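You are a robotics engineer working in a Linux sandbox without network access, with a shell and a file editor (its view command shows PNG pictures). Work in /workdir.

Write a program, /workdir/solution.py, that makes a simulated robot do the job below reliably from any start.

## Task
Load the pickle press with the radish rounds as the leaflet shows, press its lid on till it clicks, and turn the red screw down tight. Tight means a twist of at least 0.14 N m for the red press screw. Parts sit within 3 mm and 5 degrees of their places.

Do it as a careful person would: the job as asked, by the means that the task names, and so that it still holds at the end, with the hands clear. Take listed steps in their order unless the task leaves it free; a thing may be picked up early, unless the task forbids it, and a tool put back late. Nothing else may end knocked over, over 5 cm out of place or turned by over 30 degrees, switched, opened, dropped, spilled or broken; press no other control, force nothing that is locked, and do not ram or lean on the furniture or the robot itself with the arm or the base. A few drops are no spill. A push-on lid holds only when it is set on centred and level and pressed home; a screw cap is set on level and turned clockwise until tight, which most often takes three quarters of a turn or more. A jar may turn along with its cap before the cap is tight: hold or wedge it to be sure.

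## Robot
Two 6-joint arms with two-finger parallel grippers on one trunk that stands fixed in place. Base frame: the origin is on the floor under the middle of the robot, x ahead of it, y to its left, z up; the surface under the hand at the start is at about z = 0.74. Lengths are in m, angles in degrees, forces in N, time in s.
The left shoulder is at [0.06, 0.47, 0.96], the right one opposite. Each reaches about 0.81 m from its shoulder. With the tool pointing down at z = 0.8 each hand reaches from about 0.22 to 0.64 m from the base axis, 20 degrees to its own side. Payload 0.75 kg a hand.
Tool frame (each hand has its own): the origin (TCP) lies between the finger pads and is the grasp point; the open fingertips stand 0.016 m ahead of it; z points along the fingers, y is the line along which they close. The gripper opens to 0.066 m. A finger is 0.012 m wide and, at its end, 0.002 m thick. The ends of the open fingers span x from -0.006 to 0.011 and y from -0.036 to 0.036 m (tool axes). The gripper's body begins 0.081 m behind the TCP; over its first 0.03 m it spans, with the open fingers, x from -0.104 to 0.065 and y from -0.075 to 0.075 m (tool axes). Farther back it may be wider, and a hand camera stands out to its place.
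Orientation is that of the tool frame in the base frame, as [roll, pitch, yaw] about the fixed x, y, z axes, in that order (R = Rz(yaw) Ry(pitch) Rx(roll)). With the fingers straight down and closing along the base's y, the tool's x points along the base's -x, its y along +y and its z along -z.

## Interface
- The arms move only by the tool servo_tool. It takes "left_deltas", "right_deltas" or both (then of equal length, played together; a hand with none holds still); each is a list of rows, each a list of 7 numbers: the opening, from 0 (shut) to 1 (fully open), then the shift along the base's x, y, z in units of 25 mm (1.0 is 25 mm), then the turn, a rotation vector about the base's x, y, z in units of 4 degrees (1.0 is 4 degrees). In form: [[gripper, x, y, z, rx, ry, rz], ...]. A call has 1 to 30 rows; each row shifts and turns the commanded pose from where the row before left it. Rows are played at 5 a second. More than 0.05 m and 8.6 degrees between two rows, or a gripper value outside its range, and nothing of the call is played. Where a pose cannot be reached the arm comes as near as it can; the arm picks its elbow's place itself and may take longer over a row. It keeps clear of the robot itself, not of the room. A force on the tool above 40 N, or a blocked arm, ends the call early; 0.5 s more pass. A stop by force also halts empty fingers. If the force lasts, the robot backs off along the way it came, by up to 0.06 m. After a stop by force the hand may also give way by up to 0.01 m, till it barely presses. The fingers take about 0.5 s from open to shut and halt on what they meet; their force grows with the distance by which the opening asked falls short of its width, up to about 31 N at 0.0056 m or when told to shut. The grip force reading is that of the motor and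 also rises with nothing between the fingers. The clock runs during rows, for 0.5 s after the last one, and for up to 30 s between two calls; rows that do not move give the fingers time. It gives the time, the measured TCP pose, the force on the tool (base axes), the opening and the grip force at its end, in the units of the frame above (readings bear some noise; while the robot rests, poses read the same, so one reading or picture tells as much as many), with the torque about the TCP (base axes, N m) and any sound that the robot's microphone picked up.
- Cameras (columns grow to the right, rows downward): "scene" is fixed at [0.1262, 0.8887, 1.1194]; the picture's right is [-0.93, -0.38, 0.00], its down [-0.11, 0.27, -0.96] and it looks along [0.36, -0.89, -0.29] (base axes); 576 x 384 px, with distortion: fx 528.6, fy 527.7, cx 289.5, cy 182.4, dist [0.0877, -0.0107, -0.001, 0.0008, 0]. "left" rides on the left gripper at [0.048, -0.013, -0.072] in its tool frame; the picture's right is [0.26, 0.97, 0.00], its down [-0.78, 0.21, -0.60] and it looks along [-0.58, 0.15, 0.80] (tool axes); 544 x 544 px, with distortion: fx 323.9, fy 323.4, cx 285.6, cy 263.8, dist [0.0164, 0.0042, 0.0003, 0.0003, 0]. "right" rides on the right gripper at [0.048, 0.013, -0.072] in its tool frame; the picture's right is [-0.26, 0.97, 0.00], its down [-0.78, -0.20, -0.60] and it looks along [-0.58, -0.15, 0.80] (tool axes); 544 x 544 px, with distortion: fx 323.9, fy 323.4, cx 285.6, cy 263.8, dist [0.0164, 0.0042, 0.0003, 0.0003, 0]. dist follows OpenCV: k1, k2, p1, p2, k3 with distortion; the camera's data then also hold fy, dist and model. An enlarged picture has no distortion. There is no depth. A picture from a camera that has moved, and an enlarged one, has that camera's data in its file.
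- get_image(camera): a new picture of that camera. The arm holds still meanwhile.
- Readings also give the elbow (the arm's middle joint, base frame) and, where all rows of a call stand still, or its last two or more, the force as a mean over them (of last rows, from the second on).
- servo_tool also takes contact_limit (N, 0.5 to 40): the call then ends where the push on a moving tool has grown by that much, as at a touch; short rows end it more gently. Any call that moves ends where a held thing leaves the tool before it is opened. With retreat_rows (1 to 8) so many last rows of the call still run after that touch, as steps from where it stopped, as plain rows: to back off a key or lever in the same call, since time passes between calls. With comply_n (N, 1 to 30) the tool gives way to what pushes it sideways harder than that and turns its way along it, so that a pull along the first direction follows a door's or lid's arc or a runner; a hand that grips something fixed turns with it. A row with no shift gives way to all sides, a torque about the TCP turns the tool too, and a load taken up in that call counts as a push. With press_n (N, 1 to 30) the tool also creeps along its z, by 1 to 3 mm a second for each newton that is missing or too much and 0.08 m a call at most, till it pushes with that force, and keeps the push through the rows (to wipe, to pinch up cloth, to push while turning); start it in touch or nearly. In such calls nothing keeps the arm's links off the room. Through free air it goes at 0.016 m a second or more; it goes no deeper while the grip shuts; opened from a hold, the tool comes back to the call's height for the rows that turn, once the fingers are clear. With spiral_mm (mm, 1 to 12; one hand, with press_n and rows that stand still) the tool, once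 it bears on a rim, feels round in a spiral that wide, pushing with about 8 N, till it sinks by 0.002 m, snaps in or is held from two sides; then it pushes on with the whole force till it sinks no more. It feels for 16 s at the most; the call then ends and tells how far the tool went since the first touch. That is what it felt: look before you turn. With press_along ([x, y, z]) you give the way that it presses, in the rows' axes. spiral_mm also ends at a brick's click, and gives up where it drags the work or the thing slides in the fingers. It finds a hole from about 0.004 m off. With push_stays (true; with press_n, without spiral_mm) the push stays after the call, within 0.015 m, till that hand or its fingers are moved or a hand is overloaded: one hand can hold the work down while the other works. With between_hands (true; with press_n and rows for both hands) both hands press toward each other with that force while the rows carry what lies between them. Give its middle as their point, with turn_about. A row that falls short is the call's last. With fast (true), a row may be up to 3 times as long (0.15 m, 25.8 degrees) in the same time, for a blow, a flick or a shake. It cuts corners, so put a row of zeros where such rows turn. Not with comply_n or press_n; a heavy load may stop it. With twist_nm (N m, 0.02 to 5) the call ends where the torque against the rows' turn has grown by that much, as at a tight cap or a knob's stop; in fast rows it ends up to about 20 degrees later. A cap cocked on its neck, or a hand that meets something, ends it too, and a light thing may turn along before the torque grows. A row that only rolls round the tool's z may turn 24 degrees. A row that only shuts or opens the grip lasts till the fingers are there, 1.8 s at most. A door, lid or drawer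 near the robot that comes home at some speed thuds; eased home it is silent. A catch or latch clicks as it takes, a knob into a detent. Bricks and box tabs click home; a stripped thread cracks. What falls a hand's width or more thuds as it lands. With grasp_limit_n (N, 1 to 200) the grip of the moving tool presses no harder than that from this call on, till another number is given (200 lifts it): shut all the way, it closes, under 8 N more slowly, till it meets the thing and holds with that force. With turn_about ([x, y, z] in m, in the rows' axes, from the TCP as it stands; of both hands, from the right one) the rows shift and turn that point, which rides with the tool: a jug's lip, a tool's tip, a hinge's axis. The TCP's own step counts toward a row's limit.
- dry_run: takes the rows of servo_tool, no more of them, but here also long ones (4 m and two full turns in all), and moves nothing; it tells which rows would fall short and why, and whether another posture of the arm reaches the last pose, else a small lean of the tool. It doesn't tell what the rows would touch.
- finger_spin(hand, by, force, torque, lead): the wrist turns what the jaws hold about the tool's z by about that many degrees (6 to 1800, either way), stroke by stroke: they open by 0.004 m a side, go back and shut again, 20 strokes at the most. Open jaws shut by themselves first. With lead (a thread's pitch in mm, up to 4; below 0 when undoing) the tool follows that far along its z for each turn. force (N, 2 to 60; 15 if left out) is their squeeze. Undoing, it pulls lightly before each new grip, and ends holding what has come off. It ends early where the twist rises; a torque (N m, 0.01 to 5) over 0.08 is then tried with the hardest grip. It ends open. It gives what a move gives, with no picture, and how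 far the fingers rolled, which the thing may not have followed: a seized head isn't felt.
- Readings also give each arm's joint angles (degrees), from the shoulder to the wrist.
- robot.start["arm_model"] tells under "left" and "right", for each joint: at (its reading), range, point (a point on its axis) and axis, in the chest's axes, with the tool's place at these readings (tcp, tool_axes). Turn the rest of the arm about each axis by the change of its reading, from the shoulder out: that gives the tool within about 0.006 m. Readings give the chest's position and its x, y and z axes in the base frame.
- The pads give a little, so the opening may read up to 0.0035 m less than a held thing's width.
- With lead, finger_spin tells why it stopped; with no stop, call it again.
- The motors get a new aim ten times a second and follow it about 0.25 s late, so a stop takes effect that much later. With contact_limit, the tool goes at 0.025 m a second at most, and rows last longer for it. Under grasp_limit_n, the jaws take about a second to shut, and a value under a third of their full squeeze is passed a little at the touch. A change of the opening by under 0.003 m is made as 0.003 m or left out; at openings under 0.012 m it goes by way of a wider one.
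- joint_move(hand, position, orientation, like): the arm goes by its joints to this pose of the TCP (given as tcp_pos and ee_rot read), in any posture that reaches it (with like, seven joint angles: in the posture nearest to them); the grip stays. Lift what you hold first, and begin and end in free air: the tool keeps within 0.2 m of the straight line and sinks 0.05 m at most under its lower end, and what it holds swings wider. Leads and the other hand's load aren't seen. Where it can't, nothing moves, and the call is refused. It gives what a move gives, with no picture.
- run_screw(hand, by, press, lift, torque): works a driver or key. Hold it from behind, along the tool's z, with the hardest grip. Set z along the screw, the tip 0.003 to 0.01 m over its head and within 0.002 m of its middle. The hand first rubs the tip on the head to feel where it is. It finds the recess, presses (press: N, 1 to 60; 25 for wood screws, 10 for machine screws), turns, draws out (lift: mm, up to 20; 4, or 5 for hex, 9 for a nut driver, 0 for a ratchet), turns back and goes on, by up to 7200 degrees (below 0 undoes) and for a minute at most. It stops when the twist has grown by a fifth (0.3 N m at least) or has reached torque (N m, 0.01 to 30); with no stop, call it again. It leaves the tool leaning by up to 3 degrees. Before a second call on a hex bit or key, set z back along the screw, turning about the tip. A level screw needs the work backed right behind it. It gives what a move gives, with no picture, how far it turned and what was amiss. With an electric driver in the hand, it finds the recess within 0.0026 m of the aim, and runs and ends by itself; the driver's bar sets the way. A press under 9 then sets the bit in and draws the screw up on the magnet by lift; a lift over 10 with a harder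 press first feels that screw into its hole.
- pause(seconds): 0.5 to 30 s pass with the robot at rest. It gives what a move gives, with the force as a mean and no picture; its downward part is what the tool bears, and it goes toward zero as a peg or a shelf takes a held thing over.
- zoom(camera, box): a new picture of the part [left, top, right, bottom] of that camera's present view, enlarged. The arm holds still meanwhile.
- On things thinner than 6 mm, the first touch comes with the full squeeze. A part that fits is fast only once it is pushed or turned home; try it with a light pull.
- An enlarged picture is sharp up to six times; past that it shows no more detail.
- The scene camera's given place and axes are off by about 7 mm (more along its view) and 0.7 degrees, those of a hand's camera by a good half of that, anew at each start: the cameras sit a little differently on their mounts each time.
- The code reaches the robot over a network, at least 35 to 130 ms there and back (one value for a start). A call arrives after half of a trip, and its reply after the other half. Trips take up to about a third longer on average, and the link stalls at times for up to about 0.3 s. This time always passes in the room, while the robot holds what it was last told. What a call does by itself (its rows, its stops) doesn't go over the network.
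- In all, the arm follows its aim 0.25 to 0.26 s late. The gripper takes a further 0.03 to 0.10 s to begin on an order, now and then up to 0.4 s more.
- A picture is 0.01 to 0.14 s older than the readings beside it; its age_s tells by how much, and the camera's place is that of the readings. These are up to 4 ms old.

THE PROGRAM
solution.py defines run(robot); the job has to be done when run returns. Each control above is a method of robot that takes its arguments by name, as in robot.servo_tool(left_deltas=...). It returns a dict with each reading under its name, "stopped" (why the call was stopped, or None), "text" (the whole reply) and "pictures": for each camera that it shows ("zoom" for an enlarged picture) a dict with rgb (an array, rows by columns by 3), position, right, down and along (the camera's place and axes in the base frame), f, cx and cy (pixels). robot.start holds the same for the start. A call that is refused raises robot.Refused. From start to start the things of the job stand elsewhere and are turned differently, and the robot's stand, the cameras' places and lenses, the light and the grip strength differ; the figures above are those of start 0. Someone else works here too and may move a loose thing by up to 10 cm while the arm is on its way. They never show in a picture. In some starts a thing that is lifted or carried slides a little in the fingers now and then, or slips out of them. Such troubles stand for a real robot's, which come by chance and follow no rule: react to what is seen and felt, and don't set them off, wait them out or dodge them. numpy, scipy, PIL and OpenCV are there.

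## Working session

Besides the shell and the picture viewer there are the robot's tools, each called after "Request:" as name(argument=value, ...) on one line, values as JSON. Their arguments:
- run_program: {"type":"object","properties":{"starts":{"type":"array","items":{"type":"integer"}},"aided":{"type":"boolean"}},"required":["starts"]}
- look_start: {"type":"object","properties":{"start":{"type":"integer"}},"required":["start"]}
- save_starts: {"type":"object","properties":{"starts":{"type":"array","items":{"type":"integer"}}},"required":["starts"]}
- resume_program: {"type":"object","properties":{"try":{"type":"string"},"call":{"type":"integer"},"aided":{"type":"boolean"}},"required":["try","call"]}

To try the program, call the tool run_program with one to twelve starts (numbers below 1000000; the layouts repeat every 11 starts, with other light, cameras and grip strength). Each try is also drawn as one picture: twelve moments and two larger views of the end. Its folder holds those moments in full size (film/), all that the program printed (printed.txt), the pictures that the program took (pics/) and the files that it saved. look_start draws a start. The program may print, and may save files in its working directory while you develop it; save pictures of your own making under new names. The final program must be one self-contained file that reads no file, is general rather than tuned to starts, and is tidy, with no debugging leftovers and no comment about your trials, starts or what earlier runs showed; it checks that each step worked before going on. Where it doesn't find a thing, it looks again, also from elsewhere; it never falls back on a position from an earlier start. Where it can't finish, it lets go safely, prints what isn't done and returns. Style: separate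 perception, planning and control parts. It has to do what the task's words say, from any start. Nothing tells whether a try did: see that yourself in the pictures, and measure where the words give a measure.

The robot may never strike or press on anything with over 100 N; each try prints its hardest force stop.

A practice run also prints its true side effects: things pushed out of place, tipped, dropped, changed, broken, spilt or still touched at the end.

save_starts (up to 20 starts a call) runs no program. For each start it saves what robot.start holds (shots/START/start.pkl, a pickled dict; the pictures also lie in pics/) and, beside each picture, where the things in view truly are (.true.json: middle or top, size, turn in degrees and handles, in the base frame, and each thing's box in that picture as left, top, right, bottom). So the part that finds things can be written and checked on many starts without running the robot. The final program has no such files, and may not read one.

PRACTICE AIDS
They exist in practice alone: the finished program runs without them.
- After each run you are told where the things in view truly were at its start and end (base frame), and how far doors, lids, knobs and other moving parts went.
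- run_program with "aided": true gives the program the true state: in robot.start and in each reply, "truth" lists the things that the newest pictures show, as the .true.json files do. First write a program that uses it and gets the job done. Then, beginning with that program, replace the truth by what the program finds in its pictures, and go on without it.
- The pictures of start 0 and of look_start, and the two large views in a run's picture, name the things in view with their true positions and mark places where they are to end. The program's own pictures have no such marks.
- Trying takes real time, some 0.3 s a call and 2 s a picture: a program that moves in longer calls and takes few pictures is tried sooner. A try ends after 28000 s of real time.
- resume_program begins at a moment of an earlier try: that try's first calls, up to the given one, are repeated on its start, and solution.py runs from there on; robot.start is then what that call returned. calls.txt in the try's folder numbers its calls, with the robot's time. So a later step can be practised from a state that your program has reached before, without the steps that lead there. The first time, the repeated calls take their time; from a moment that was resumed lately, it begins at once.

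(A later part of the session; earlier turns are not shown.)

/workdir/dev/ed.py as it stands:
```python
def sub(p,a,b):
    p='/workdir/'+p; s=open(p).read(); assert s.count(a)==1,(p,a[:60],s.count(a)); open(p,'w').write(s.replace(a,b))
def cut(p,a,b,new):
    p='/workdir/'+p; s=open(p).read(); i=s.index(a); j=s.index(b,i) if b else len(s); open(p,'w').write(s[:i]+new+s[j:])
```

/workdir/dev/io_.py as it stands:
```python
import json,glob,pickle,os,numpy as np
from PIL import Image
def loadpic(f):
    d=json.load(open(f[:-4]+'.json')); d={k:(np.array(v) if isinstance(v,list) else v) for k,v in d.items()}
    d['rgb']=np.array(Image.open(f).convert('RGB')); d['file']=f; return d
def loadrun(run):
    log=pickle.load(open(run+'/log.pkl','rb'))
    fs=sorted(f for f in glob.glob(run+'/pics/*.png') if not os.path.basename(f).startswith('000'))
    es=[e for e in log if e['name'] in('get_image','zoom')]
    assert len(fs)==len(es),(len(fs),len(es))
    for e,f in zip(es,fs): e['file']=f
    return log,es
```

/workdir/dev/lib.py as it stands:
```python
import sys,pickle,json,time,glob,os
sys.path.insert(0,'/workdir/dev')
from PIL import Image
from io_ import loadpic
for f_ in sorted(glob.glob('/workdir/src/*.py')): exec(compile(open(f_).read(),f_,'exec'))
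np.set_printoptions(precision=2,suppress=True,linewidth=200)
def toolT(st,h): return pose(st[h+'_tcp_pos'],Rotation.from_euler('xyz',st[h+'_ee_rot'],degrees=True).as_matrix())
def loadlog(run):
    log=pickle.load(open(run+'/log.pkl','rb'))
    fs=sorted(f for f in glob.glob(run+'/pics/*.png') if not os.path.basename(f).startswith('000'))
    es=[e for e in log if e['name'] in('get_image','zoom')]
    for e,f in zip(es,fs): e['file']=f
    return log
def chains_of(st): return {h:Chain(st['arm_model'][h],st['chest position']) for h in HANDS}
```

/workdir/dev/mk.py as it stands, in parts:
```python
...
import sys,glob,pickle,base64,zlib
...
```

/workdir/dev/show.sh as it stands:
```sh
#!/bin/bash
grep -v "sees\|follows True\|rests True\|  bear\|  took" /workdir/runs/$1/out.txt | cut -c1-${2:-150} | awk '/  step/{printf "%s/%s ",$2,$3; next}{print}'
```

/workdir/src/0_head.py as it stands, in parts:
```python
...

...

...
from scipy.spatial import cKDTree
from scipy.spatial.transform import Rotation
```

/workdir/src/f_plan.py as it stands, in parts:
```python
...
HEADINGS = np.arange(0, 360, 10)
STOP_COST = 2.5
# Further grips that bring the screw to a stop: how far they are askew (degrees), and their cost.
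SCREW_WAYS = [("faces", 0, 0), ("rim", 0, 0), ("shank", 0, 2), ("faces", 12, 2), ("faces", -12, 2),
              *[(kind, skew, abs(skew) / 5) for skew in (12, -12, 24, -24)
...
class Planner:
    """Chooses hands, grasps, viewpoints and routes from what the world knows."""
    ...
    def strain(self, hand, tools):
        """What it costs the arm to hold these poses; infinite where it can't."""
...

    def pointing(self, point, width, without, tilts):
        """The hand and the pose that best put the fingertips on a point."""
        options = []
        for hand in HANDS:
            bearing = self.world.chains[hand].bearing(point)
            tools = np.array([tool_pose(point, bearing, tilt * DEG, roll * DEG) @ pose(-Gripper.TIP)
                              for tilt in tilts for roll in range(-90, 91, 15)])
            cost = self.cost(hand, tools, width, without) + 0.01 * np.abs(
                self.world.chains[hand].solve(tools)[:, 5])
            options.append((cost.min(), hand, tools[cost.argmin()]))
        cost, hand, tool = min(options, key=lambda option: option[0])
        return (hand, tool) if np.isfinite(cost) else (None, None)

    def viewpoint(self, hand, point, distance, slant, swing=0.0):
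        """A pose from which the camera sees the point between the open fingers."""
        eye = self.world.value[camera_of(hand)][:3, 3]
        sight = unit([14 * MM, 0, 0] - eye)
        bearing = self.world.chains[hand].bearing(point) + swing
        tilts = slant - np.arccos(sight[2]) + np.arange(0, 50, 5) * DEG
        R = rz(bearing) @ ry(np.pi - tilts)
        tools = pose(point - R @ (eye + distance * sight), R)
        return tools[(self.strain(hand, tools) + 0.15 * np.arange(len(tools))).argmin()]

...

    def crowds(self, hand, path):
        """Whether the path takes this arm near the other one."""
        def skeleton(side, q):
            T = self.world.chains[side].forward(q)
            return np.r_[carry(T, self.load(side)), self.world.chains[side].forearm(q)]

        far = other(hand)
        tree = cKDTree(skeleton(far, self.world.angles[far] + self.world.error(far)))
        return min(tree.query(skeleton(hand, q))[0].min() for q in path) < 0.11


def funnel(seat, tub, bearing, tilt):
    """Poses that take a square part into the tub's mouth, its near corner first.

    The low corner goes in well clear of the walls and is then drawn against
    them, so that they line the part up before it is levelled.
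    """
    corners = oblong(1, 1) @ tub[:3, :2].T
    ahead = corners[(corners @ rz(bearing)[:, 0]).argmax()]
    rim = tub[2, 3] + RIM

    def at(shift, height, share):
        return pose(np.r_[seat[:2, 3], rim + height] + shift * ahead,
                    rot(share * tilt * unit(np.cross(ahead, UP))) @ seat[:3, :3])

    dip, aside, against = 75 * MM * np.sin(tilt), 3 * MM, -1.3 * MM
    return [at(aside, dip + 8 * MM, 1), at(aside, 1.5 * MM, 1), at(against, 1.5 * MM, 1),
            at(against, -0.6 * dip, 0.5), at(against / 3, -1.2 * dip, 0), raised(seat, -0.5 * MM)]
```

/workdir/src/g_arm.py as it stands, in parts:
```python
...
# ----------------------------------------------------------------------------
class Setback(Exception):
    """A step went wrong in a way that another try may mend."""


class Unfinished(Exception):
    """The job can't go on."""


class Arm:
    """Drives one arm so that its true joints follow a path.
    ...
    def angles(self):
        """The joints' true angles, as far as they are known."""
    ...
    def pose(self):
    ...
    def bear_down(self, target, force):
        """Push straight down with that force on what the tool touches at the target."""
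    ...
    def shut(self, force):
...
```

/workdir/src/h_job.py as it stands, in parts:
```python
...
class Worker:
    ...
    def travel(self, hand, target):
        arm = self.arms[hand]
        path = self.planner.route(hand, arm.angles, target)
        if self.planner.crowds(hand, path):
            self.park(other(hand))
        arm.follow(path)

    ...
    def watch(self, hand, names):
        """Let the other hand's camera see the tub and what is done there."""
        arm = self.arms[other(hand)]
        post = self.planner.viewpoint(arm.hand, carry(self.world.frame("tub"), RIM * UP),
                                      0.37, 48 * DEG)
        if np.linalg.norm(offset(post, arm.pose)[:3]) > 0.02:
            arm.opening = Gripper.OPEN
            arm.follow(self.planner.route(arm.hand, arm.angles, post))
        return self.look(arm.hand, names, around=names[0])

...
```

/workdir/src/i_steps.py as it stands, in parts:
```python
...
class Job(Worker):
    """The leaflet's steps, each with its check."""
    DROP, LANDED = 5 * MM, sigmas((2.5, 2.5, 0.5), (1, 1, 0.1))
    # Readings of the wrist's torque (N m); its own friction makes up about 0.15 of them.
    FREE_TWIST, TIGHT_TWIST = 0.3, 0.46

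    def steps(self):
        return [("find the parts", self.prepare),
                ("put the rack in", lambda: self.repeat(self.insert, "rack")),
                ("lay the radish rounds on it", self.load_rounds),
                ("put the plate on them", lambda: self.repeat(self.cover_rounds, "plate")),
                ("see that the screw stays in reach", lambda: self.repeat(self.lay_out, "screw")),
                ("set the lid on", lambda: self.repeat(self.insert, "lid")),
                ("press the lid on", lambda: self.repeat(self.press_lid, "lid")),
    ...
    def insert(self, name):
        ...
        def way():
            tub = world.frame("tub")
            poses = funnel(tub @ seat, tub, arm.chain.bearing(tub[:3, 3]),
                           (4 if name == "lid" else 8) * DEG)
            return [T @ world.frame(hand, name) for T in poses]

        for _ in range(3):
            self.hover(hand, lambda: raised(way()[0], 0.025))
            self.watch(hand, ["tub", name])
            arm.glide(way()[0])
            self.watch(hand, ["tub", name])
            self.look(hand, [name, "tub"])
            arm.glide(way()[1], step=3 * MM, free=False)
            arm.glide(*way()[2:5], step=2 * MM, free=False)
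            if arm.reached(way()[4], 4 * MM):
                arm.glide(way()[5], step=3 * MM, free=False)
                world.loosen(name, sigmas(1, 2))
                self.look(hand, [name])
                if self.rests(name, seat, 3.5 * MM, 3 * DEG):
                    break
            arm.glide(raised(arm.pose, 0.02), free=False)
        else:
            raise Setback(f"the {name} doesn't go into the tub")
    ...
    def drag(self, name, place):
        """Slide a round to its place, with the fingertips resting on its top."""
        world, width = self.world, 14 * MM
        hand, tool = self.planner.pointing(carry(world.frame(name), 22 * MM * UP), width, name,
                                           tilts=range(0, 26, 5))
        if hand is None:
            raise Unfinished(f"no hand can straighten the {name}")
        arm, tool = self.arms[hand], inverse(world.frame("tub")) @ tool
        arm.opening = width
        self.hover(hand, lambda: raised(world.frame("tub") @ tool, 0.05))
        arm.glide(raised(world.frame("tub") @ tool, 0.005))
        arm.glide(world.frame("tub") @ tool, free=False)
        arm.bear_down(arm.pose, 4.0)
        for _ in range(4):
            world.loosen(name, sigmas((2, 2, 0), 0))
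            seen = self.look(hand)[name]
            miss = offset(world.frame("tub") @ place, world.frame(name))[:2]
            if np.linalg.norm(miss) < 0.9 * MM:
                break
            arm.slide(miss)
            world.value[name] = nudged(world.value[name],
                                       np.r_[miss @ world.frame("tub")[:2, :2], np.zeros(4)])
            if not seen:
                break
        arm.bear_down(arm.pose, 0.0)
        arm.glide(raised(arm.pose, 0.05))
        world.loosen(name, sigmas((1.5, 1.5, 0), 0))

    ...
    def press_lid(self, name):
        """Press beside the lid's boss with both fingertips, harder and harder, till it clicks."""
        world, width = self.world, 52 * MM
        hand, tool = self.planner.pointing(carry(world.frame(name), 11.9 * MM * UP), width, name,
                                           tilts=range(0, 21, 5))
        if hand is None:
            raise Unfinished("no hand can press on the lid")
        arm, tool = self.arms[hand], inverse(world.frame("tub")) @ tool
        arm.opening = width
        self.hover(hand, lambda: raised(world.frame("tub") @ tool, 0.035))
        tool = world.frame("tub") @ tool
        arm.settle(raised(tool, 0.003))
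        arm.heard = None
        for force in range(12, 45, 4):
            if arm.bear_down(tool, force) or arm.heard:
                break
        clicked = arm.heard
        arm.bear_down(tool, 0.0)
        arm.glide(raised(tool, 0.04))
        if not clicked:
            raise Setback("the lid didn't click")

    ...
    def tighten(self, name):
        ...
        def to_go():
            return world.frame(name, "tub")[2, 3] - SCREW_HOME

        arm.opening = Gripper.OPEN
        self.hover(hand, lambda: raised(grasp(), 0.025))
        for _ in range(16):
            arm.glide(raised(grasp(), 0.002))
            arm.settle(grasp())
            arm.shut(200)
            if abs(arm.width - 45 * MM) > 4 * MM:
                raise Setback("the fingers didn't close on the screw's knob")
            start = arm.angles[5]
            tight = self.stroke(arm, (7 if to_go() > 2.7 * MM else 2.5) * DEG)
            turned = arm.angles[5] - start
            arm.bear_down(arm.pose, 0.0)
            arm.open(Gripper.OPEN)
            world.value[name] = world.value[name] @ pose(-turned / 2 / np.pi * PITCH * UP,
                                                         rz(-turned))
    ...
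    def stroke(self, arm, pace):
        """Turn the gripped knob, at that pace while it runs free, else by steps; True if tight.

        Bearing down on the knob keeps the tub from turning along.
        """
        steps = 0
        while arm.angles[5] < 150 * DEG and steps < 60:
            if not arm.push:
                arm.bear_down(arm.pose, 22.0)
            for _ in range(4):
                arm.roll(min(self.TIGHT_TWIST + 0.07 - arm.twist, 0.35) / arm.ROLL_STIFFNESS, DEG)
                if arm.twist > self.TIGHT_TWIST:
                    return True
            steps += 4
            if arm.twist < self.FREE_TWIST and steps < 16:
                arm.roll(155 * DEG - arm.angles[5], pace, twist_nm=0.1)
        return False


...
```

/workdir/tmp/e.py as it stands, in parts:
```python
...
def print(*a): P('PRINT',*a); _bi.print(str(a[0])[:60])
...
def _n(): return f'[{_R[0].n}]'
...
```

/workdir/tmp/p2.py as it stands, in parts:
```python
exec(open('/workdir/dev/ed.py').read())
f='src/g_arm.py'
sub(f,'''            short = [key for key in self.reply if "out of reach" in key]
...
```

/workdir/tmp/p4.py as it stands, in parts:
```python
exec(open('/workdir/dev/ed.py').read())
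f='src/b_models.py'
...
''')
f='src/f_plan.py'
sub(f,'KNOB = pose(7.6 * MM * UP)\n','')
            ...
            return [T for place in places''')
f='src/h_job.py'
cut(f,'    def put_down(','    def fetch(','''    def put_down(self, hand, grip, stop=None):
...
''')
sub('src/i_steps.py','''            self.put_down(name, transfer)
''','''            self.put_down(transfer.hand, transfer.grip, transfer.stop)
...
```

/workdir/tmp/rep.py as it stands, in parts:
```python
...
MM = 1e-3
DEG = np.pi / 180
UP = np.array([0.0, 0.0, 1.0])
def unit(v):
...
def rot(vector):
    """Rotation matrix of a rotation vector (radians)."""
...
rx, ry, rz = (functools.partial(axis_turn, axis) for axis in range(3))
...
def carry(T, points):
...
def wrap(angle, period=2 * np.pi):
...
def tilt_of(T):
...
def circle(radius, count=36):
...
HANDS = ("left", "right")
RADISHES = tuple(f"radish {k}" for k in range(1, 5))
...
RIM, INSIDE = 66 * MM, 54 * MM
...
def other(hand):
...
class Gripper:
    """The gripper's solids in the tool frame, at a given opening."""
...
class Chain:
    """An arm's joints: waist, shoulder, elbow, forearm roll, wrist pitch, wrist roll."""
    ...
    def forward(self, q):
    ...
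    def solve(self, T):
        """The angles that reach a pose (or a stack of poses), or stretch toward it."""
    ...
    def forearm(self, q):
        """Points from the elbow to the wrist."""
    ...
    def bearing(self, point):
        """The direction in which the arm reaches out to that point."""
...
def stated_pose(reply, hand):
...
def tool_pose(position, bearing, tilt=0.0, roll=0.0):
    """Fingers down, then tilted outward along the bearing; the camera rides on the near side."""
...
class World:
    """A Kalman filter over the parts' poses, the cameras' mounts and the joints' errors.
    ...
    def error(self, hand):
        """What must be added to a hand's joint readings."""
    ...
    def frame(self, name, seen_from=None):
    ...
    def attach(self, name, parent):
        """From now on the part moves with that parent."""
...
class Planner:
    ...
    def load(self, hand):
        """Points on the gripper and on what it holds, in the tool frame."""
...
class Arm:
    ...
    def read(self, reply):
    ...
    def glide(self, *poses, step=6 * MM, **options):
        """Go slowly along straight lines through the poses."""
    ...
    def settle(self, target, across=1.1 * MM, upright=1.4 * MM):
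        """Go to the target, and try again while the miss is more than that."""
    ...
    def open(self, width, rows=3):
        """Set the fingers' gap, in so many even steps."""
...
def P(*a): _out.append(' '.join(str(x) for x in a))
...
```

```bash
cd /workdir; export OMP_NUM_THREADS=1; cat > dev/phase.py <<'E'
exec(open('/workdir/dev/lib.py').read())
import re
tot=collections.defaultdict(lambda:np.zeros(5))
for run in sys.argv[1:]:
    log=pickle.load(open(run+'/log.pkl','rb')); out=open(run+'/out.txt').read()
    a=int(re.findall(r'MARK tighten screw call (\d+)',out)[0]); off=log[1]['n']-1; rows=[]; state='free'
    for e in log[max(a-off,1):]:
        tr=lambda n:[t for t in e.get('truth',[]) if t['name']==n]
        h=[k for k in e['args'] if k.endswith('deltas')]; d=np.array(e['args'][h[0]]) if h else None; lab='other'
        if h:
            s=d.sum(0)
            if 'grasp_limit_n' in e['args']: lab='shut'; state='shut'
            elif state=='shut' and d[-1,0]>0.5: lab='open'; state='open'
            elif state=='shut': lab='roll' if 'twist_nm' in e['args'] else 'step' if abs(s[6])>0.05 and abs(s[6])>abs(s[4])+abs(s[5]) else 'bear' if s[3]<0 else 'unbear'
            elif state=='open': lab='lift'; state='free'
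            else: lab='back' if abs(s[6])>20 else 'approach'
        if not tr('pickle press tub') or len(tr('radish round'))<2: continue
        t=tr('pickle press tub')[0]; c=np.array(t['centre'])
        R=rz(wrap(t['yaw']+15,90)*DEG-15*DEG)[:2,:2]; ps=np.array([(np.array(r['centre'])-c)[:2]@R/MM for r in tr('radish round')]); m=(ps-28*np.sign(ps)).mean(0)@R.T
        rows.append((lab,c[:2]/MM,m,len(ps)))
    dt=rows[-1][1]-rows[0][1]; dm=rows[-1][2]-rows[0][2]; own=collections.defaultdict(lambda:np.zeros(4))
    for p,q in zip(rows,rows[1:]):
        if p[3]==q[3]: tot[q[0]]+=[1,(q[1]-p[1])@unit(dt),np.linalg.norm(q[1]-p[1]),(q[2]-p[2])@unit(dm),((q[2]-p[2])+(q[1]-p[1]))@unit(dm)]; own[q[0]]+=np.r_[q[1]-p[1],q[2]-p[2]]
    print(run[-3:],'tub',dt,'rad',np.round(dm,1),' '.join(f'{k}:{v[:2].astype(int)}{np.round(v[2:],1)}' for k,v in own.items() if np.abs(v).max()>1.4))
print('phase n tub-along tub-abs rad-along rad-world-along')
for k,v in tot.items(): print(k,np.round(v,1))
E
python3 dev/phase.py runs/038_start1{38,39,40,41,42,43,45,47,48}
```

```text
138 tub [-2. -4.] rad [ 0.  -1.3] shut:[-1  0][ 0.2 -2.2] bear:[ 0 -2][-0.7  1.7] roll:[-1 -2][-0.7 -1. ]
139 tub [ 1. -7.] rad [0. 3.] shut:[  0 -10][-1.  2.] step:[2 1][0.5 1. ] roll:[-2  0][1.3 1.8] unbear:[1 2][-1.8 -1.7]
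140 tub [-1.  2.] rad [-0.3 -0.5] shut:[1 3][-2.7 -0.2] bear:[-2  0][ 1.  -0.3] step:[2 0][-1.3 -1.3] roll:[ 2 -3][1.5 1.3] unbear:[-4  2][1.3 0.3]
141 tub [8. 4.] rad [-3.3 -0. ] shut:[7 1][-1.5  1.2] step:[3 0][-2.5 -0.8] roll:[-3  3][ 1.  -0.5]
142 tub [6. 1.] rad [-1.  -0.5] shut:[2 2][-2.3 -0.8] roll:[0 2][1.5 0.2] unbear:[ 2 -1][ 0.3 -1.2]
143 tub [-2. -3.] rad [1.2 1.2] shut:[-4  0][2.5 0.5] roll:[ 2 -2][-1.   1.2]
145 tub [ -2. -11.] rad [-0.3  2. ] shut:[ 1 -5][-0.2  2. ] bear:[ 0 -2][-0.3  0.8] roll:[-1 -1][-1.  -0.8] unbear:[-2 -2][-0.3  0.5]
147 tub [6. 9.] rad [ 0.8 -2.2] shut:[-2 -2][ 0.3 -1.7] bear:[-1  1][1.8 0.2] step:[4 2][-2.8 -0. ] roll:[5 7][ 0.2 -1.7] unbear:[0 1][ 1.5 -0.3]
148 tub [-1.  8.] rad [ 0.3 -2. ] shut:[-2  9][-0.2 -4.8] bear:[ 0 -2][-0.8  2.3] step:[0 0][1.  1.5] roll:[1 3][ 0.5 -2.3] unbear:[-1 -2][-0.3  0.8]
phase n tub-along tub-abs rad-along rad-world-along
back [83.  0.  0.  0.  0.]
other [81.  0.  0.  0.  0.]
approach [406.   0.   0.   0.   0.]
shut [ 72.   34.1  66.3  20.1 -17.8]
bear [81.   4.4 15.2 -2.  -2.3]
step [308.    6.1  19.4   1.8  -2.2]
roll [145.   13.2  44.6   2.1  -3.4]
unbear [72.   7.2 23.1 -2.6 -2.4]
open [72.  -2.5  4.4 -2.  -1.5]
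lift [72.  0.  0.  0.  0.]
```

```bash
cd /workdir; export OMP_NUM_THREADS=1; bash dev/show.sh 038_start146 | tail -7; bash dev/show.sh 038_start140 260| grep -B4 -A8 "out of reach" | head -20; bash dev/show.sh 038_start144 150 | sed -n '/MARK stand_screw/,$p' | cut -c1-260 | grep -v "servo_tool" | head -60; grep -h "slipped" -B3 runs/038_start14[24]/out.txt | grep -v sees | cut -c1-120
```

```text
[45] TAKE radish 4 4.7 right radish head 70 vert 10 
[74]   inspect {'radish 4': True} [array([-30.2,  30.1,  10.5,  -0.4,  -0.7,   0. ])]
RAD right 22.3 1.2 -9.6 5.9 2.6 -0.4 -2.1 1.6 1.0 0.7 True
[74] DRAG radish 4
PRINT Stopped: no hand can straighten the radish 4. Not done: lay the radish rounds on it; put the plate on them; see that the screw stays in reach; s
[74] LET_GO
END 76
MARK press_lid lid call 241
  [250] servo_tool {'heard': 'snap'}
MARK stand_screw screw call 252
[252] TAKE screw 3.6 left screw head 90 vert 35 
  [276] servo_tool {'left hand out of reach, approached as far as the arm can': 'row 2 (row 2: the arm would meet the other arm; short by 0.01 m and 0.0 degrees)'}
[277]   follows False [-1.1  0.2 12.6 -0.2 -0.   0.2]
  [290] servo_tool {'left hand out of reach, approached as far as the arm can': 'row 3 (row 3: the arm would meet the other arm; short by 0.007 m and 0.0 degrees)'}
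PRINT the left arm was stopped: left hand out of reach, approached as far as the arm can; trying again
[290] LET_GO
  [292] servo_tool {'left hand out of reach, approached as far as the arm can': 'row 1 (row 1: the arm would meet the other arm; short by 0.011 m and 0.0 degrees)'}
[292] TAKE screw 0.2 left screw head -150 vert 10 
[320]   inspect {'screw': True} [array([ -0.1,  -0. , 107.3,   0.1,  -0.3, 119.4])]
MARK tighten screw call 320
-134.1/0.18 -132.5/0.12 -130.9/0.14 -129.7/0.19 [341]   roll 285 155 None 0.16 [7.6, -6.0, 23.9] z 107.4 tub [461.9  46.7  -0.4]
[341]   stroke False 155 0.16
-142.7/0.14 -141.3/0.16 -139.7/0.14 -138.2/0.13 [357]   roll 293 155 None 0.17 [-7.2, 9.3, 18.6] z 106.2 tub [462.1  46.2  -0.5]
[357]   stroke False 155 0.17
-143.6/0.15 -142.1/0.18 -140.8/0.19 -139.2/0.17 [377]   roll 294 155 None 0.14 [9.8, -7.9, 22.3] z 104.7 tub [462.7  46.2  -0.9]
MARK stand_screw screw call 276
[276] TAKE screw 6.0 right faces head 30 vert 33 stop
[285] PUT_DOWN right
PRINT the screw slipped out of the fingers; trying again
[287] LET_GO
[287] RELOCATE screw
[298] SURVEY
[306]   found screw [ 0.48 -0.12  0.76] tilt 64 true [([0.47, -0.122, 0.761], -59.0, 72)]
[306] TAKE screw 4.8 right faces head -180 vert 12 stop
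[314] PUT_DOWN right
[321] TAKE screw 1.9 right screw head -90 vert 28 
[346]   inspect {'screw': True} [array([  -0.1,   -0. ,  107.6,    0.3,    0.2, -179.7])]
MARK tighten screw call 346
-156.9/0.10 -155.7/0.09 -153.8/0.18 -152.4/0.14 [366]   roll 307 155 None 0.16 [-5.8, -6.7, 17.1] z 107.5 tub [449.7 -37.6  -4.2]
[366]   stroke False 155 0.16
-145.0/0.11 -143.1/0.08 -141.7/0.14 -140.1/0.10 [388]   roll 295 155 None 0.09 [10.0, 10.2, 12.0] z 106.0 tub [450.1 -37.1  -4.6]
[388]   stroke False 155 0.09
-145.4/0.12 -143.9/0.11 -142.4/0.14 -140.9/0.12 [404]   roll 296 155 None 0.11 [8.4, 9.0, 16.2] z 104.5 tub [447.8 -37.7  -4.6]
[404]   stroke False 155 0.11
-145.8/0.17 -144.3/0.09 -142.8/0.11 -141.2/0.12 [422]   roll 296 155 None 0.1 [-4.7, -6.0, 17.0] z 103.0 tub [447.6 -37.2  -4.9]
[422]   stroke False 155 0.1
-144.0/0.10 -142.6/0.08 -141.0/0.09 -140.0/0.11 [441]   roll 295 155 None 0.13 [-2.8, -4.2, 15.6] z 101.5 tub [447.9 -35.   -5.2]
[441]   stroke False 155 0.13
-145.7/0.12 -143.9/0.09 -142.1/0.08 -140.8/0.09 [459]   roll 296 155 None 0.11 [2.0, 2.0, 17.1] z 100.0 tub [448.  -33.3  -5.6]
[459]   stroke False 155 0.11
-145.1/0.14 -143.5/0.12 -141.6/0.11 -140.3/0.13 [484]   roll 295 155 None 0.16 [1.2, 1.4, 11.0] z 98.5 tub [448.3 -32.4  -5.4]
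[484]   stroke False 155 0.16
-156.5/0.14 -155.0/0.10 -153.8/0.10 -152.2/0.08 [502]   roll 307 154 None 0.45 [5.3, 9.7, 10.7] z 97.0 tub [446.5 -38.2  -7.8]
[502]   stroke False 154 0.45
PRINT the screw or the lid is not where it was; trying again
[508] LET_GO
[517] RELOCATE_TUB
[533]   roll 305 -148 stopped in row 3 (right hand): the torque grew by the amount asked; the commanded pose is now the measured one -0.35 [5.9, 6.7, 
-148.0/0.46 -147.8/0.37 -146.9/0.41 -146.2/0.40 -146.0/0.40 -145.5/0.48 [540]   stroke True -145 0.48
PRINT The press is loaded, its lid has clicked and the screw is tight.
[545] LET_GO
END 550
[22]   follows True [-0.5  1.1  0.3  0.   0.2  0. ]
  [24] servo_tool {'stopped': 'stopped in row 7 (left hand): the held thing left the tool; the commanded pose is now the
PRINT the rack slipped out of the fingers; trying again
--
[180]   follows True [ 0.5  0.9 -0.1  0.1 -0.2  0.1]
  [182] servo_tool {'stopped': 'stopped in row 6 (right hand): the held thing left the tool; the commanded pose is now t
PRINT the radish 4 slipped out of the fingers; trying again
--
[285]   took 0.0152 [ 0.4  1.3 -0.5  0.2  0.2  0.2]
[285] PUT_DOWN right
  [286] servo_tool {'stopped': 'stopped in row 6 (right hand): the held thing left the tool; the commanded pose is now t
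PRINT the screw slipped out of the fingers; trying again
```

```bash
cd /workdir; export OMP_NUM_THREADS=1; python3 - <<'E'
exec(open('dev/lib.py').read())
log=pickle.load(open('runs/038_start144/log.pkl','rb'))
for e in log[491:505]:
    if 'right_force' not in e: continue
    t=[t for t in e['truth'] if t['name'] in('pickle press tub','red press screw')]
    d=np.array(e['args'].get('right_deltas',[[0]*7]))
    print(e['n'],len(d),'%.0f'%(d[:,6].sum()*4),e['right_joint angles'][6],e['right_wrist_torque'][2],e['right_force'],[x['yaw'] for x in t],e['args'].get('twist_nm'))
log=pickle.load(open('runs/038_start140/log.pkl','rb')); ch=chains_of(log[0])
for n in(272,276,290):
    e=log[n]
    if 'left_tcp_pos' not in e: e=log[n-1]
    sk={}
    for h in HANDS:
        T=stated_pose(e,h); q=ch[h].solve(T); sk[h]=np.r_[carry(T,Gripper(e[h+'_width']).hull),ch[h].forearm(q)]; print(n,h,T[:3,3],T[:3,2],T[:3,0])
    d,i=cKDTree(sk['left']).query(sk['right']); print(d.min(),d.argmin(),i[d.argmin()],len(d))
E
grep -h "stroke True\|roll.*stopped" -B1 runs/038_start1{38,39,41,42,43,45,47,48}/out.txt | grep "roll\|stroke" | sed 's/stopped in row/row/; s/(.*one//' | cut -c1-100
```

```text
491 18 28 -160.1 -0.03 [9.2, 10.4, 0.5] [-98.0, -64.0] None
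492 3 0 -160.1 -0.04 [8.9, 9.9, 0.3] [-98.0, -64.0] None
493 9 -0 -160.1 0.13 [-7.2, -7.2, 18.2] [-98.0, -64.0] None
494 4 -2 -158.7 0.14 [-7.4, -7.7, 19.9] [-98.0, -65.0] None
495 4 -2 -157.1 0.1 [0.2, 2.5, 21.6] [-98.0, -67.0] None
496 4 -2 -155.9 0.1 [6.0, 6.6, 21.9] [-98.0, -68.0] None
497 4 -2 -154.3 0.08 [2.3, 3.2, 21.1] [-98.0, -70.0] None
498 30 -75 -79.6 0.34 [2.4, 2.1, 19.1] [-99.0, -140.0] 0.1
499 30 -75 -5.0 0.45 [-0.1, -0.7, 9.2] [-142.0, 173.0] 0.1
500 30 -75 69.6 0.53 [-2.1, 1.9, 9.3] [144.0, 99.0] 0.1
501 30 -75 144.3 0.46 [-7.0, -4.2, 6.2] [69.0, 24.0] 0.1
502 5 -7 151.8 0.45 [5.3, 9.7, 10.7] [61.0, 16.0] 0.1
503 9 2 151.4 -0.03 [-2.7, -2.9, -1.0] [62.0, 17.0] None
504 4 0 151.3 0.07 [8.7, 10.1, 0.0] [60.0, 16.0] None
272 left [0.46 0.05 0.89] [ 0.7   0.44 -0.56] [0.49 0.27 0.83]
272 right [ 0.3  -0.07  1.01] [ 0.23  0.28 -0.93] [-0.51 -0.78 -0.37]
0.01835272093224676 57 22 69
276 left [0.46 0.05 0.89] [ 0.7   0.44 -0.56] [0.49 0.28 0.83]
276 right [ 0.3  -0.07  1.01] [ 0.24  0.29 -0.93] [-0.51 -0.78 -0.37]
0.018490963038802863 57 22 69
290 left [0.46 0.05 0.87] [ 0.71  0.44 -0.55] [0.49 0.26 0.83]
290 right [ 0.3  -0.06  1.01] [ 0.24  0.29 -0.93] [-0.51 -0.77 -0.37]
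0.01399040203906835 49 22 69
[387]   roll 294 -22 row 19  -0.33 [1.4, 2.4, 2.1] z 97.3 tub [426.9 -57.2  -2. ]
[391]   stroke True -22 0.66
[454]   roll 293 -44 row 9  -0.09 [4.7, 5.0, 0.5] z 96.8 tub [ 491.6 -111.5   -4.9]
[457]   stroke True -44 0.53
[454]   roll 295 -66 row 30  -0.27 [6.6, -4.4, 4.3] z 97.4 tub [455.9 159.1   0.1]
[457]   stroke True -66 0.59
[473]   roll 296 -55 row 6  -0.35 [-1.1, 1.3, 1.5] z 97.1 tub [451.  106.   -1.6]
[476]   stroke True -55 0.49
[429]   roll 294 -73 row 29  -0.36 [-3.6, 3.6, -0.1] z 96.9 tub [443.   89.5  -0.2]
[432]   stroke True -73 0.54
[386]   roll 295 -33 row 16  -0.34 [2.9, 2.8, 3.9] z 97.2 tub [452.  -66.    3.5]
[389]   stroke True -33 0.6
[418]   roll 295 -26 row 18  -0.35 [7.0, 9.0, 1.2] z 97.3 tub [463.1 -51.1  -1.6]
[421]   stroke True -25 0.5
[422]   roll 294 -25 row 17  -0.12 [2.5, 2.7, 2.1] z 97.5 tub [455.4 -48.1  -1.4]
[425]   stroke True -25 0.62
```

```bash
cd /workdir; export OMP_NUM_THREADS=1; python3 - <<'E'
exec(open('dev/ed.py').read())
cut('src/f_plan.py','    def crowds(self, hand, path):','\n\ndef funnel','''    def gap(self, hand, path):
        """How near the path takes this arm to the other one."""
        def skeleton(side, q):
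            T = self.world.chains[side].forward(q)
            return np.r_[carry(T, self.load(side)), self.world.chains[side].forearm(q)]

        far = other(hand)
        tree = cKDTree(skeleton(far, self.world.angles[far] + self.world.error(far)))
        return min(tree.query(skeleton(hand, q))[0].min() for q in path)

    def lookout(self, hand, point):
        """A viewpoint on the other hand's work that leaves it room."""
        posts = np.array([self.viewpoint(hand, point, distance, 48 * DEG, swing * DEG)
                          for distance in (0.37, 0.45) for swing in (0, 25, -25, 50, -50)])
        gaps = np.array([self.gap(hand, [q]) for q in self.world.chains[hand].solve(posts)])
        return posts[(self.strain(hand, posts) + 0.7 * np.arange(len(posts))
                      + (np.maximum(ARM_ROOM - gaps, 0) / 0.015) ** 2).argmin()]
''')
sub('src/f_plan.py','STOP_COST = 2.5\n','STOP_COST = 2.5\nARM_ROOM = 0.11\n')
sub('src/h_job.py','if self.planner.crowds(hand, path):','if self.planner.gap(hand, path) < ARM_ROOM:')
sub('src/h_job.py','''        post = self.planner.viewpoint(arm.hand, carry(self.world.frame("tub"), RIM * UP),
                                      0.37, 48 * DEG)
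''','''        post = self.planner.lookout(arm.hand, carry(self.world.frame("tub"), RIM * UP))
''')
cut('src/f_plan.py','    def pointing(self','    def viewpoint(','''    def pointing(self, point, width, without):
        """The hand and the pose that best put the fingertips on a point."""
        options = []
        for hand in HANDS:
            chain = self.world.chains[hand]
            tilts = [(0, 0), *circle(7 * DEG, 8), *circle(14 * DEG, 8), *circle(21 * DEG, 8)]
            tools = np.array([
                pose(point, rot([*tilt, 0])) @ tool_pose((0, 0, 0), chain.bearing(point), 0, roll)
                for tilt in tilts for roll in np.arange(-90, 91, 15) * DEG]) @ pose(-Gripper.TIP)
            cost = (self.cost(hand, tools, width, without) + 0.01 * np.abs(chain.solve(tools)[:, 5])
                    + (tools[:, 2, 1] / 0.07) ** 2)
            options.append((cost.min(), hand, tools[cost.argmin()]))
        cost, hand, tool = min(options, key=lambda option: option[0])
        if not np.isfinite(cost):
            raise Unfinished(f"no hand can press on the {without}")
        return hand, tool

''')
sub('src/g_arm.py','''class Setback(Exception):
    """A step went wrong in a way that another try may mend."""


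class Unfinished(Exception):
    """The job can't go on."""


''','')
sub('src/0_head.py','''from scipy.spatial.transform import Rotation
''','''from scipy.spatial.transform import Rotation


class Setback(Exception):
    """A step went wrong in a way that another try may mend."""


class Unfinished(Exception):
    """The job can't go on."""
''')
sub('src/i_steps.py','''        hand, tool = self.planner.pointing(carry(world.frame(name), 22 * MM * UP), width, name,
                                           tilts=range(0, 26, 5))
        if hand is None:
            raise Unfinished(f"no hand can straighten the {name}")
''','''        inward = world.frame("tub")[:3, :2] @ unit(-place[:2, 3]) @ world.frame(name)[:3, :2]
        hand, tool = self.planner.pointing(
            carry(world.frame(name), np.r_[5 * inward, 22] * MM), width, name)
''')
sub('src/i_steps.py','''        hand, tool = self.planner.pointing(carry(world.frame(name), 11.9 * MM * UP), width, name,
                                           tilts=range(0, 21, 5))
        if hand is None:
            raise Unfinished("no hand can press on the lid")
''','''        hand, tool = self.planner.pointing(carry(world.frame(name), 11.9 * MM * UP), width, name)
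''')
sub('src/i_steps.py','''            arm.shut(200)
''','''            for force in self.GENTLY:
                arm.shut(force)
''')
sub('src/i_steps.py','''    FREE_TWIST, TIGHT_TWIST = 0.3, 0.46
''','''    FREE_TWIST, TIGHT_TWIST = 0.27, 0.46
    # The fingers close on the knob slowly (N), since a jerk of the tub shifts the rounds in it.
    GENTLY = (2, 6, 200)
''')
cut('src/i_steps.py','''        steps = 0
        while arm.angles[5]''','\n\ndef run','''        steps = 0
        while arm.angles[5] < 150 * DEG and steps < 60:
            arm.bear_down(arm.pose, 22.0)
            for _ in range(4):
                arm.roll(min(self.TIGHT_TWIST + 0.07 - arm.twist, 0.28) / arm.ROLL_STIFFNESS, DEG)
                if arm.twist > self.TIGHT_TWIST:
                    return True
            steps += 4
            while arm.twist < self.FREE_TWIST and steps < 16 and arm.angles[5] < 150 * DEG:
                if arm.roll(min(155 * DEG - arm.angles[5], 14 * pace), pace, twist_nm=0.1):
                    break
        return False
''')
sub('src/f_plan.py','def funnel(seat, tub, bearing, tilt):','def funnel(seat, tub, bearing, tilt, against):')
sub('src/f_plan.py','    dip, aside, against = 75 * MM * np.sin(tilt), 3 * MM, -1.3 * MM\n','    dip, aside = 75 * MM * np.sin(tilt), 3 * MM\n')
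sub('src/i_steps.py','''                           (4 if name == "lid" else 8) * DEG)
''','''                           *self.FUNNELS[name])
''')
sub('src/i_steps.py','''    # Readings of the wrist's''','''    FUNNELS = {"rack": (8 * DEG, -1.3 * MM), "plate": (8 * DEG, -1.3 * MM),
               "lid": (4 * DEG, -1.3 * MM)}
    # Readings of the wrist's''')
E
cat > tmp/t.py <<'E'
exec(open('/workdir/dev/lib.py').read())
def state(run,mark):
    st=pickle.loads(pickle.load(open(run+'/marks.pkl','rb'))[mark]); w=World.__new__(World); vars(w).update(st['world']); w.chains={}
    for h,p in st['shoulders'].items(): w.chains[h]=Chain.__new__(Chain); w.chains[h].shoulder=p
    return w
for s in range(138,149):
    run=f'runs/038_start{s}'
    if s==146: continue
    w=state(run,'cover_rounds plate'); p=Planner(w); out=[]
    for n in RADISHES:
        T0=w.value[n]; w.value[n]=pose(T0[:3,3]+np.r_[np.sign(T0[:2,3])*0.005,0]); inward=w.frame('tub')[:3,:2]@unit(-T0[:2,3])@w.frame(n)[:3,:2]
        try: h,T=p.pointing(carry(w.frame(n),np.r_[5*inward,22]*MM),0.014,n); out.append('%s %.1f %2.0f %2.0f'%(h[0],p.cost(h,T[None],0.014,n)[0],tilt_of(T@pose(rotation=rx(np.pi)))/DEG,np.arcsin(T[2,1])/DEG))
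        except Unfinished: out.append('none')
        w.value[n]=T0
    w=state(run,'press_lid lid'); p=Planner(w); h,T=p.pointing(carry(w.frame('lid'),11.9*MM*UP),0.052,'lid'); out.append('lid %s %2.0f %2.1f'%(h[0],tilt_of(T@pose(rotation=rx(np.pi)))/DEG,np.arcsin(T[2,1])/DEG))
    log=pickle.load(open(run+'/log.pkl','rb')); gs=[]
    for e0,e in zip(log,log[1:]):
        if e['name']=='zoom' and 'left_tcp_pos' in e0:
            h=e['args']['camera']
            for k in HANDS: w.angles[k]=w.chains[k].solve(stated_pose(e0,k)); w.width[k]=e0[k+'_width']
            g=p.gap(h,[w.angles[h]+w.error(h)]); T=p.lookout(h,carry(w.frame('tub'),RIM*UP)); gs.append('%d>%d'%(g*100,p.gap(h,[w.chains[h].solve(T)])*100))
    print(s,' | '.join(out),' '.join(gs))
E
python3 tmp/t.py
```

```text
138 r 0.4 21 -0 | r 0.8 21  3 | r 2.4 21 -1 | r 2.0 14  1 | lid r  0 0.0 5>9 7>10 5>11 7>9 9>9 10>10 11>11 13>13
139 r 3.7 21  2 | r 0.5 21 -3 | r 1.0 21 -0 | r 1.6 14 -5 | lid r  0 0.0 8>10 9>9 8>10 9>9 11>11 9>9 10>10 13>13 15>14 2>9
140 l 2.1 21  0 | l 2.3  7 -5 | l 1.3 21 -2 | l 1.1 21  1 | lid l  7 0.2 4>12 6>9 4>12 6>9 9>10 10>10 10>10 10>10 2>8 2>9 8>10
141 l 0.4 21 -3 | l 0.5 21  4 | l 0.6 21  1 | l 2.3 21 -2 | lid l  0 0.0 4>8 6>10 6>9 11>11 11>12 6>10 8>11 13>13
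142 l 0.4 21  2 | l 0.5 21  1 | l 0.7 21 -1 | l 1.4 21 -1 | lid l  0 0.0 3>11 5>9 6>9 7>8 5>11 6>11 9>11 11>11 13>13
143 l 2.2 21  0 | l 0.4 21 -2 | l 0.5 21 -0 | l 0.6 21  2 | lid l  0 0.0 4>9 5>9 12>12 13>13 11>10 11>11 6>10 8>11 12>12
144 r 1.8 21  3 | r 1.6  7 -5 | r 0.5 21 -0 | r 1.3 21 -1 | lid r  7 -0.3 5>8 6>9 7>8 8>9 11>11 12>12 12>12 4>10
145 r 1.9 14  0 | r 1.4 21 -1 | r 1.1 21  2 | r 1.3 21 -1 | lid r  7 -0.2 3>10 5>8 8>8 6>11 8>10 9>10 9>11 4>9
147 r 0.7 21  2 | r 3.0  7  5 | r 1.1 21 -0 | r 0.6 21 -1 | lid r  7 -0.1 5>9 6>10 7>9 9>9 10>10 9>10 10>10 3>9
148 r 1.0 21  2 | r 2.5 14  0 | r 0.6 21 -1 | r 2.3 21 -1 | lid r  7 -0.2 4>9 6>9 8>9 9>11 10>10 9>10 9>10 7>9
```

```bash
cd /workdir; export OMP_NUM_THREADS=1; python3 - <<'E'
exec(open('dev/ed.py').read())
sub('src/i_steps.py','''            arm.glide(*way()[2:5], step=2 * MM, free=False)
''','''            if self.CENTRE and name == "plate":
                arm.settle(way()[2], across=0.6 * MM)
            arm.glide(*way()[2:5], step=2 * MM, free=False)
''')
sub('src/i_steps.py','''    # Readings of the wrist's''','''    CENTRE = False
    # Readings of the wrist's''')
E
cat > tmp/x.py <<'E'
_cover=Job.cover_rounds; _left=[v for _ in range(2) for v in np.random.default_rng().permutation(3)]
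def _loop(self,name):
    while _left:
        v=_left[0]; self.FUNNELS=dict(self.FUNNELS,plate=[(8*DEG,-1.3*MM),(8*DEG,-0.3*MM),(4*DEG,-0.2*MM)][v]); self.CENTRE=v==2
        P(_n(),'VARIANT',v); _cover(self,name); P(_n(),'DONE',v); _left.pop(0)
        if _left: self.world.attach(name,None)
Job.cover_rounds=_loop
E
(cat dev/full.py; echo "DROPS=[]"; cat dev/chaos.py tmp/x.py) > tmp/e.py; python3 dev/mk.py tmp/e.py
```

```text
(no output)
```

Request:
run_program(starts=[150,151], aided=true)

```text
start 150: the program ran to its end; ended at 1466 s after 721 calls; force stops 0; side effects: none; picture: runs/039_start150/film.png
truly, at the start (base frame, m): pickle press tub middle [0.49, -0.1, 0.773], turned -6.0 degrees; drain rack middle [0.349, -0.101, 0.753], turned 11.0 degrees; pressure plate middle [0.37, 0.044, 0.751], turned -92.0 degrees; radish round middle [0.352, -0.22, 0.759], turned -94.0 degrees; radish round middle [0.421, -0.225, 0.759], turned -94.0 degrees; radish round middle [0.676, -0.217, 0.751], turned 157.0 degrees; radish round middle [0.558, -0.22, 0.759], turned -1.0 degrees; pickle press lid middle [0.5, 0.053, 0.757], turned -89.0 degrees; red press screw middle [0.645, -0.137, 0.761], turned -4.0 degrees; steel tea infuser middle [0.333, -0.33, 0.762], turned -90.0 degrees; tea ball middle [0.403, -0.33, 0.751], turned -90.0 degrees; blue guest cup middle [0.473, -0.33, 0.773], turned -90.0 degrees; radish dish middle [0.455, -0.228, 0.744], turned -94.0 degrees; wooden saucer middle [0.573, -0.33, 0.746], turned -90.0 degrees; pink napkin middle [0.417, -0.53, 0.746], its own corners [[0.303, -0.439, 0.744], [0.316, -0.683, 0.753], [0.419, -0.456, 0.745], [0.552, -0.424, 0.744]], 66% lying open; blue cup lid middle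 [0.67, -0.36, 0.755], turned -90.0 degrees
truly, at the end (base frame, m): pickle press tub middle [0.473, -0.123, 0.773], turned -5.0 degrees; drain rack middle [0.474, -0.122, 0.756], turned -5.0 degrees; pressure plate middle [0.474, -0.122, 0.783], turned -95.0 degrees; radish round middle [0.499, -0.153, 0.761], turned -17.0 degrees; radish round middle [0.442, -0.148, 0.761], turned -80.0 degrees; radish round middle [0.45, -0.09, 0.761], turned -137.0 degrees; radish round middle [0.504, -0.096, 0.761], turned 10.0 degrees; pickle press lid middle [0.473, -0.123, 0.816], turned 174.0 degrees; red press screw middle [0.473, -0.123, 0.823], turned 55.0 degrees; steel tea infuser middle [0.333, -0.33, 0.762], turned -90.0 degrees; tea ball middle [0.403, -0.33, 0.751], turned -90.0 degrees; pink napkin middle [0.417, -0.53, 0.746], its own corners [[0.303, -0.439, 0.744], [0.316, -0.683, 0.753], [0.419, -0.456, 0.745], [0.552, -0.424, 0.744]], 66% lying open; blue guest cup middle [0.473, -0.33, 0.773], turned -90.0 degrees; radish dish middle [0.455, -0.228, 0.744], turned -94.0 degrees; wooden saucer middle [0.573, -0.33, 0.746], turned -90.0 degrees
The press is loaded, its lid has clicked and the screw is ti

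start 151: the program ran to its end; ended at 505 s after 237 calls; force stops 0; side effects: none; picture: runs/039_start151/film.png
truly, at the start (base frame, m): pickle press tub middle [0.461, 0.049, 0.773], turned -90.0 degrees; drain rack middle [0.295, 0.044, 0.753], turned -83.0 degrees; pressure plate middle [0.313, 0.212, 0.751], turned -91.0 degrees; radish round middle [0.288, -0.072, 0.759], turned 30.0 degrees; radish round middle [0.462, -0.094, 0.759], turned 118.0 degrees; radish round middle [0.631, 0.167, 0.751], turned 95.0 degrees; radish round middle [0.551, -0.09, 0.759], turned -164.0 degrees; pickle press lid middle [0.445, 0.214, 0.757], turned -92.0 degrees; red press screw middle [0.634, 0.083, 0.761], turned -145.0 degrees; steel tea infuser middle [0.283, -0.18, 0.762], turned -90.0 degrees; tea ball middle [0.353, -0.18, 0.751], turned -90.0 degrees; blue guest cup middle [0.423, -0.18, 0.773], turned -90.0 degrees; radish dish middle [0.423, -0.072, 0.744], turned -95.0 degrees; wooden saucer middle [0.523, -0.18, 0.746], turned -90.0 degrees; screw holder middle [0.565, 0.12, 0.755], turned -90.0 degrees; pink napkin middle [0.367, -0.38, 0.746], its own corners [[0.253, -0.289, 0.744], [0.266, -0.533, 0.753], [0.369, -0.306, 0.745], [0.502, -0.274, 0.744]], 66% lying open
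truly, at the end (base frame, m): pickle press tub middle [0.461, 0.05, 0.773], turned -90.0 degrees; drain rack middle [0.462, 0.049, 0.756], turned -90.0 degrees; pressure plate middle [0.313, 0.212, 0.751], turned -91.0 degrees; radish round middle [0.433, 0.021, 0.761], turned 22.0 degrees; radish round middle [0.434, 0.077, 0.761], turned 34.0 degrees; radish round middle [0.489, 0.022, 0.761], turned 162.0 degrees; radish round middle [0.49, 0.078, 0.761], turned 110.0 degrees; pickle press lid middle [0.445, 0.214, 0.757], turned -92.0 degrees; red press screw middle [0.634, 0.083, 0.761], turned -145.0 degrees; pink napkin middle [0.367, -0.38, 0.746], its own corners [[0.253, -0.289, 0.744], [0.266, -0.533, 0.753], [0.369, -0.306, 0.745], [0.502, -0.274, 0.744]], 66% lying open; steel tea infuser middle [0.283, -0.18, 0.762], turned -90.0 degrees; tea ball middle [0.353, -0.18, 0.751], turned -90.0 degrees; blue guest cup middle [0.423, -0.18, 0.773], turned -90.0 degrees; wooden saucer middle [0.523, -0.18, 0.746], turned -90.0 degrees
the plate is not where it was; trying again
the plate is not where it was; trying again
the plate is not where it was; trying again
the plate is not where it was; trying again
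the plate is not where it was; trying again
the plate is not where it was; trying again
Stopped: too much went wrong with the plate. Not done: put t
```

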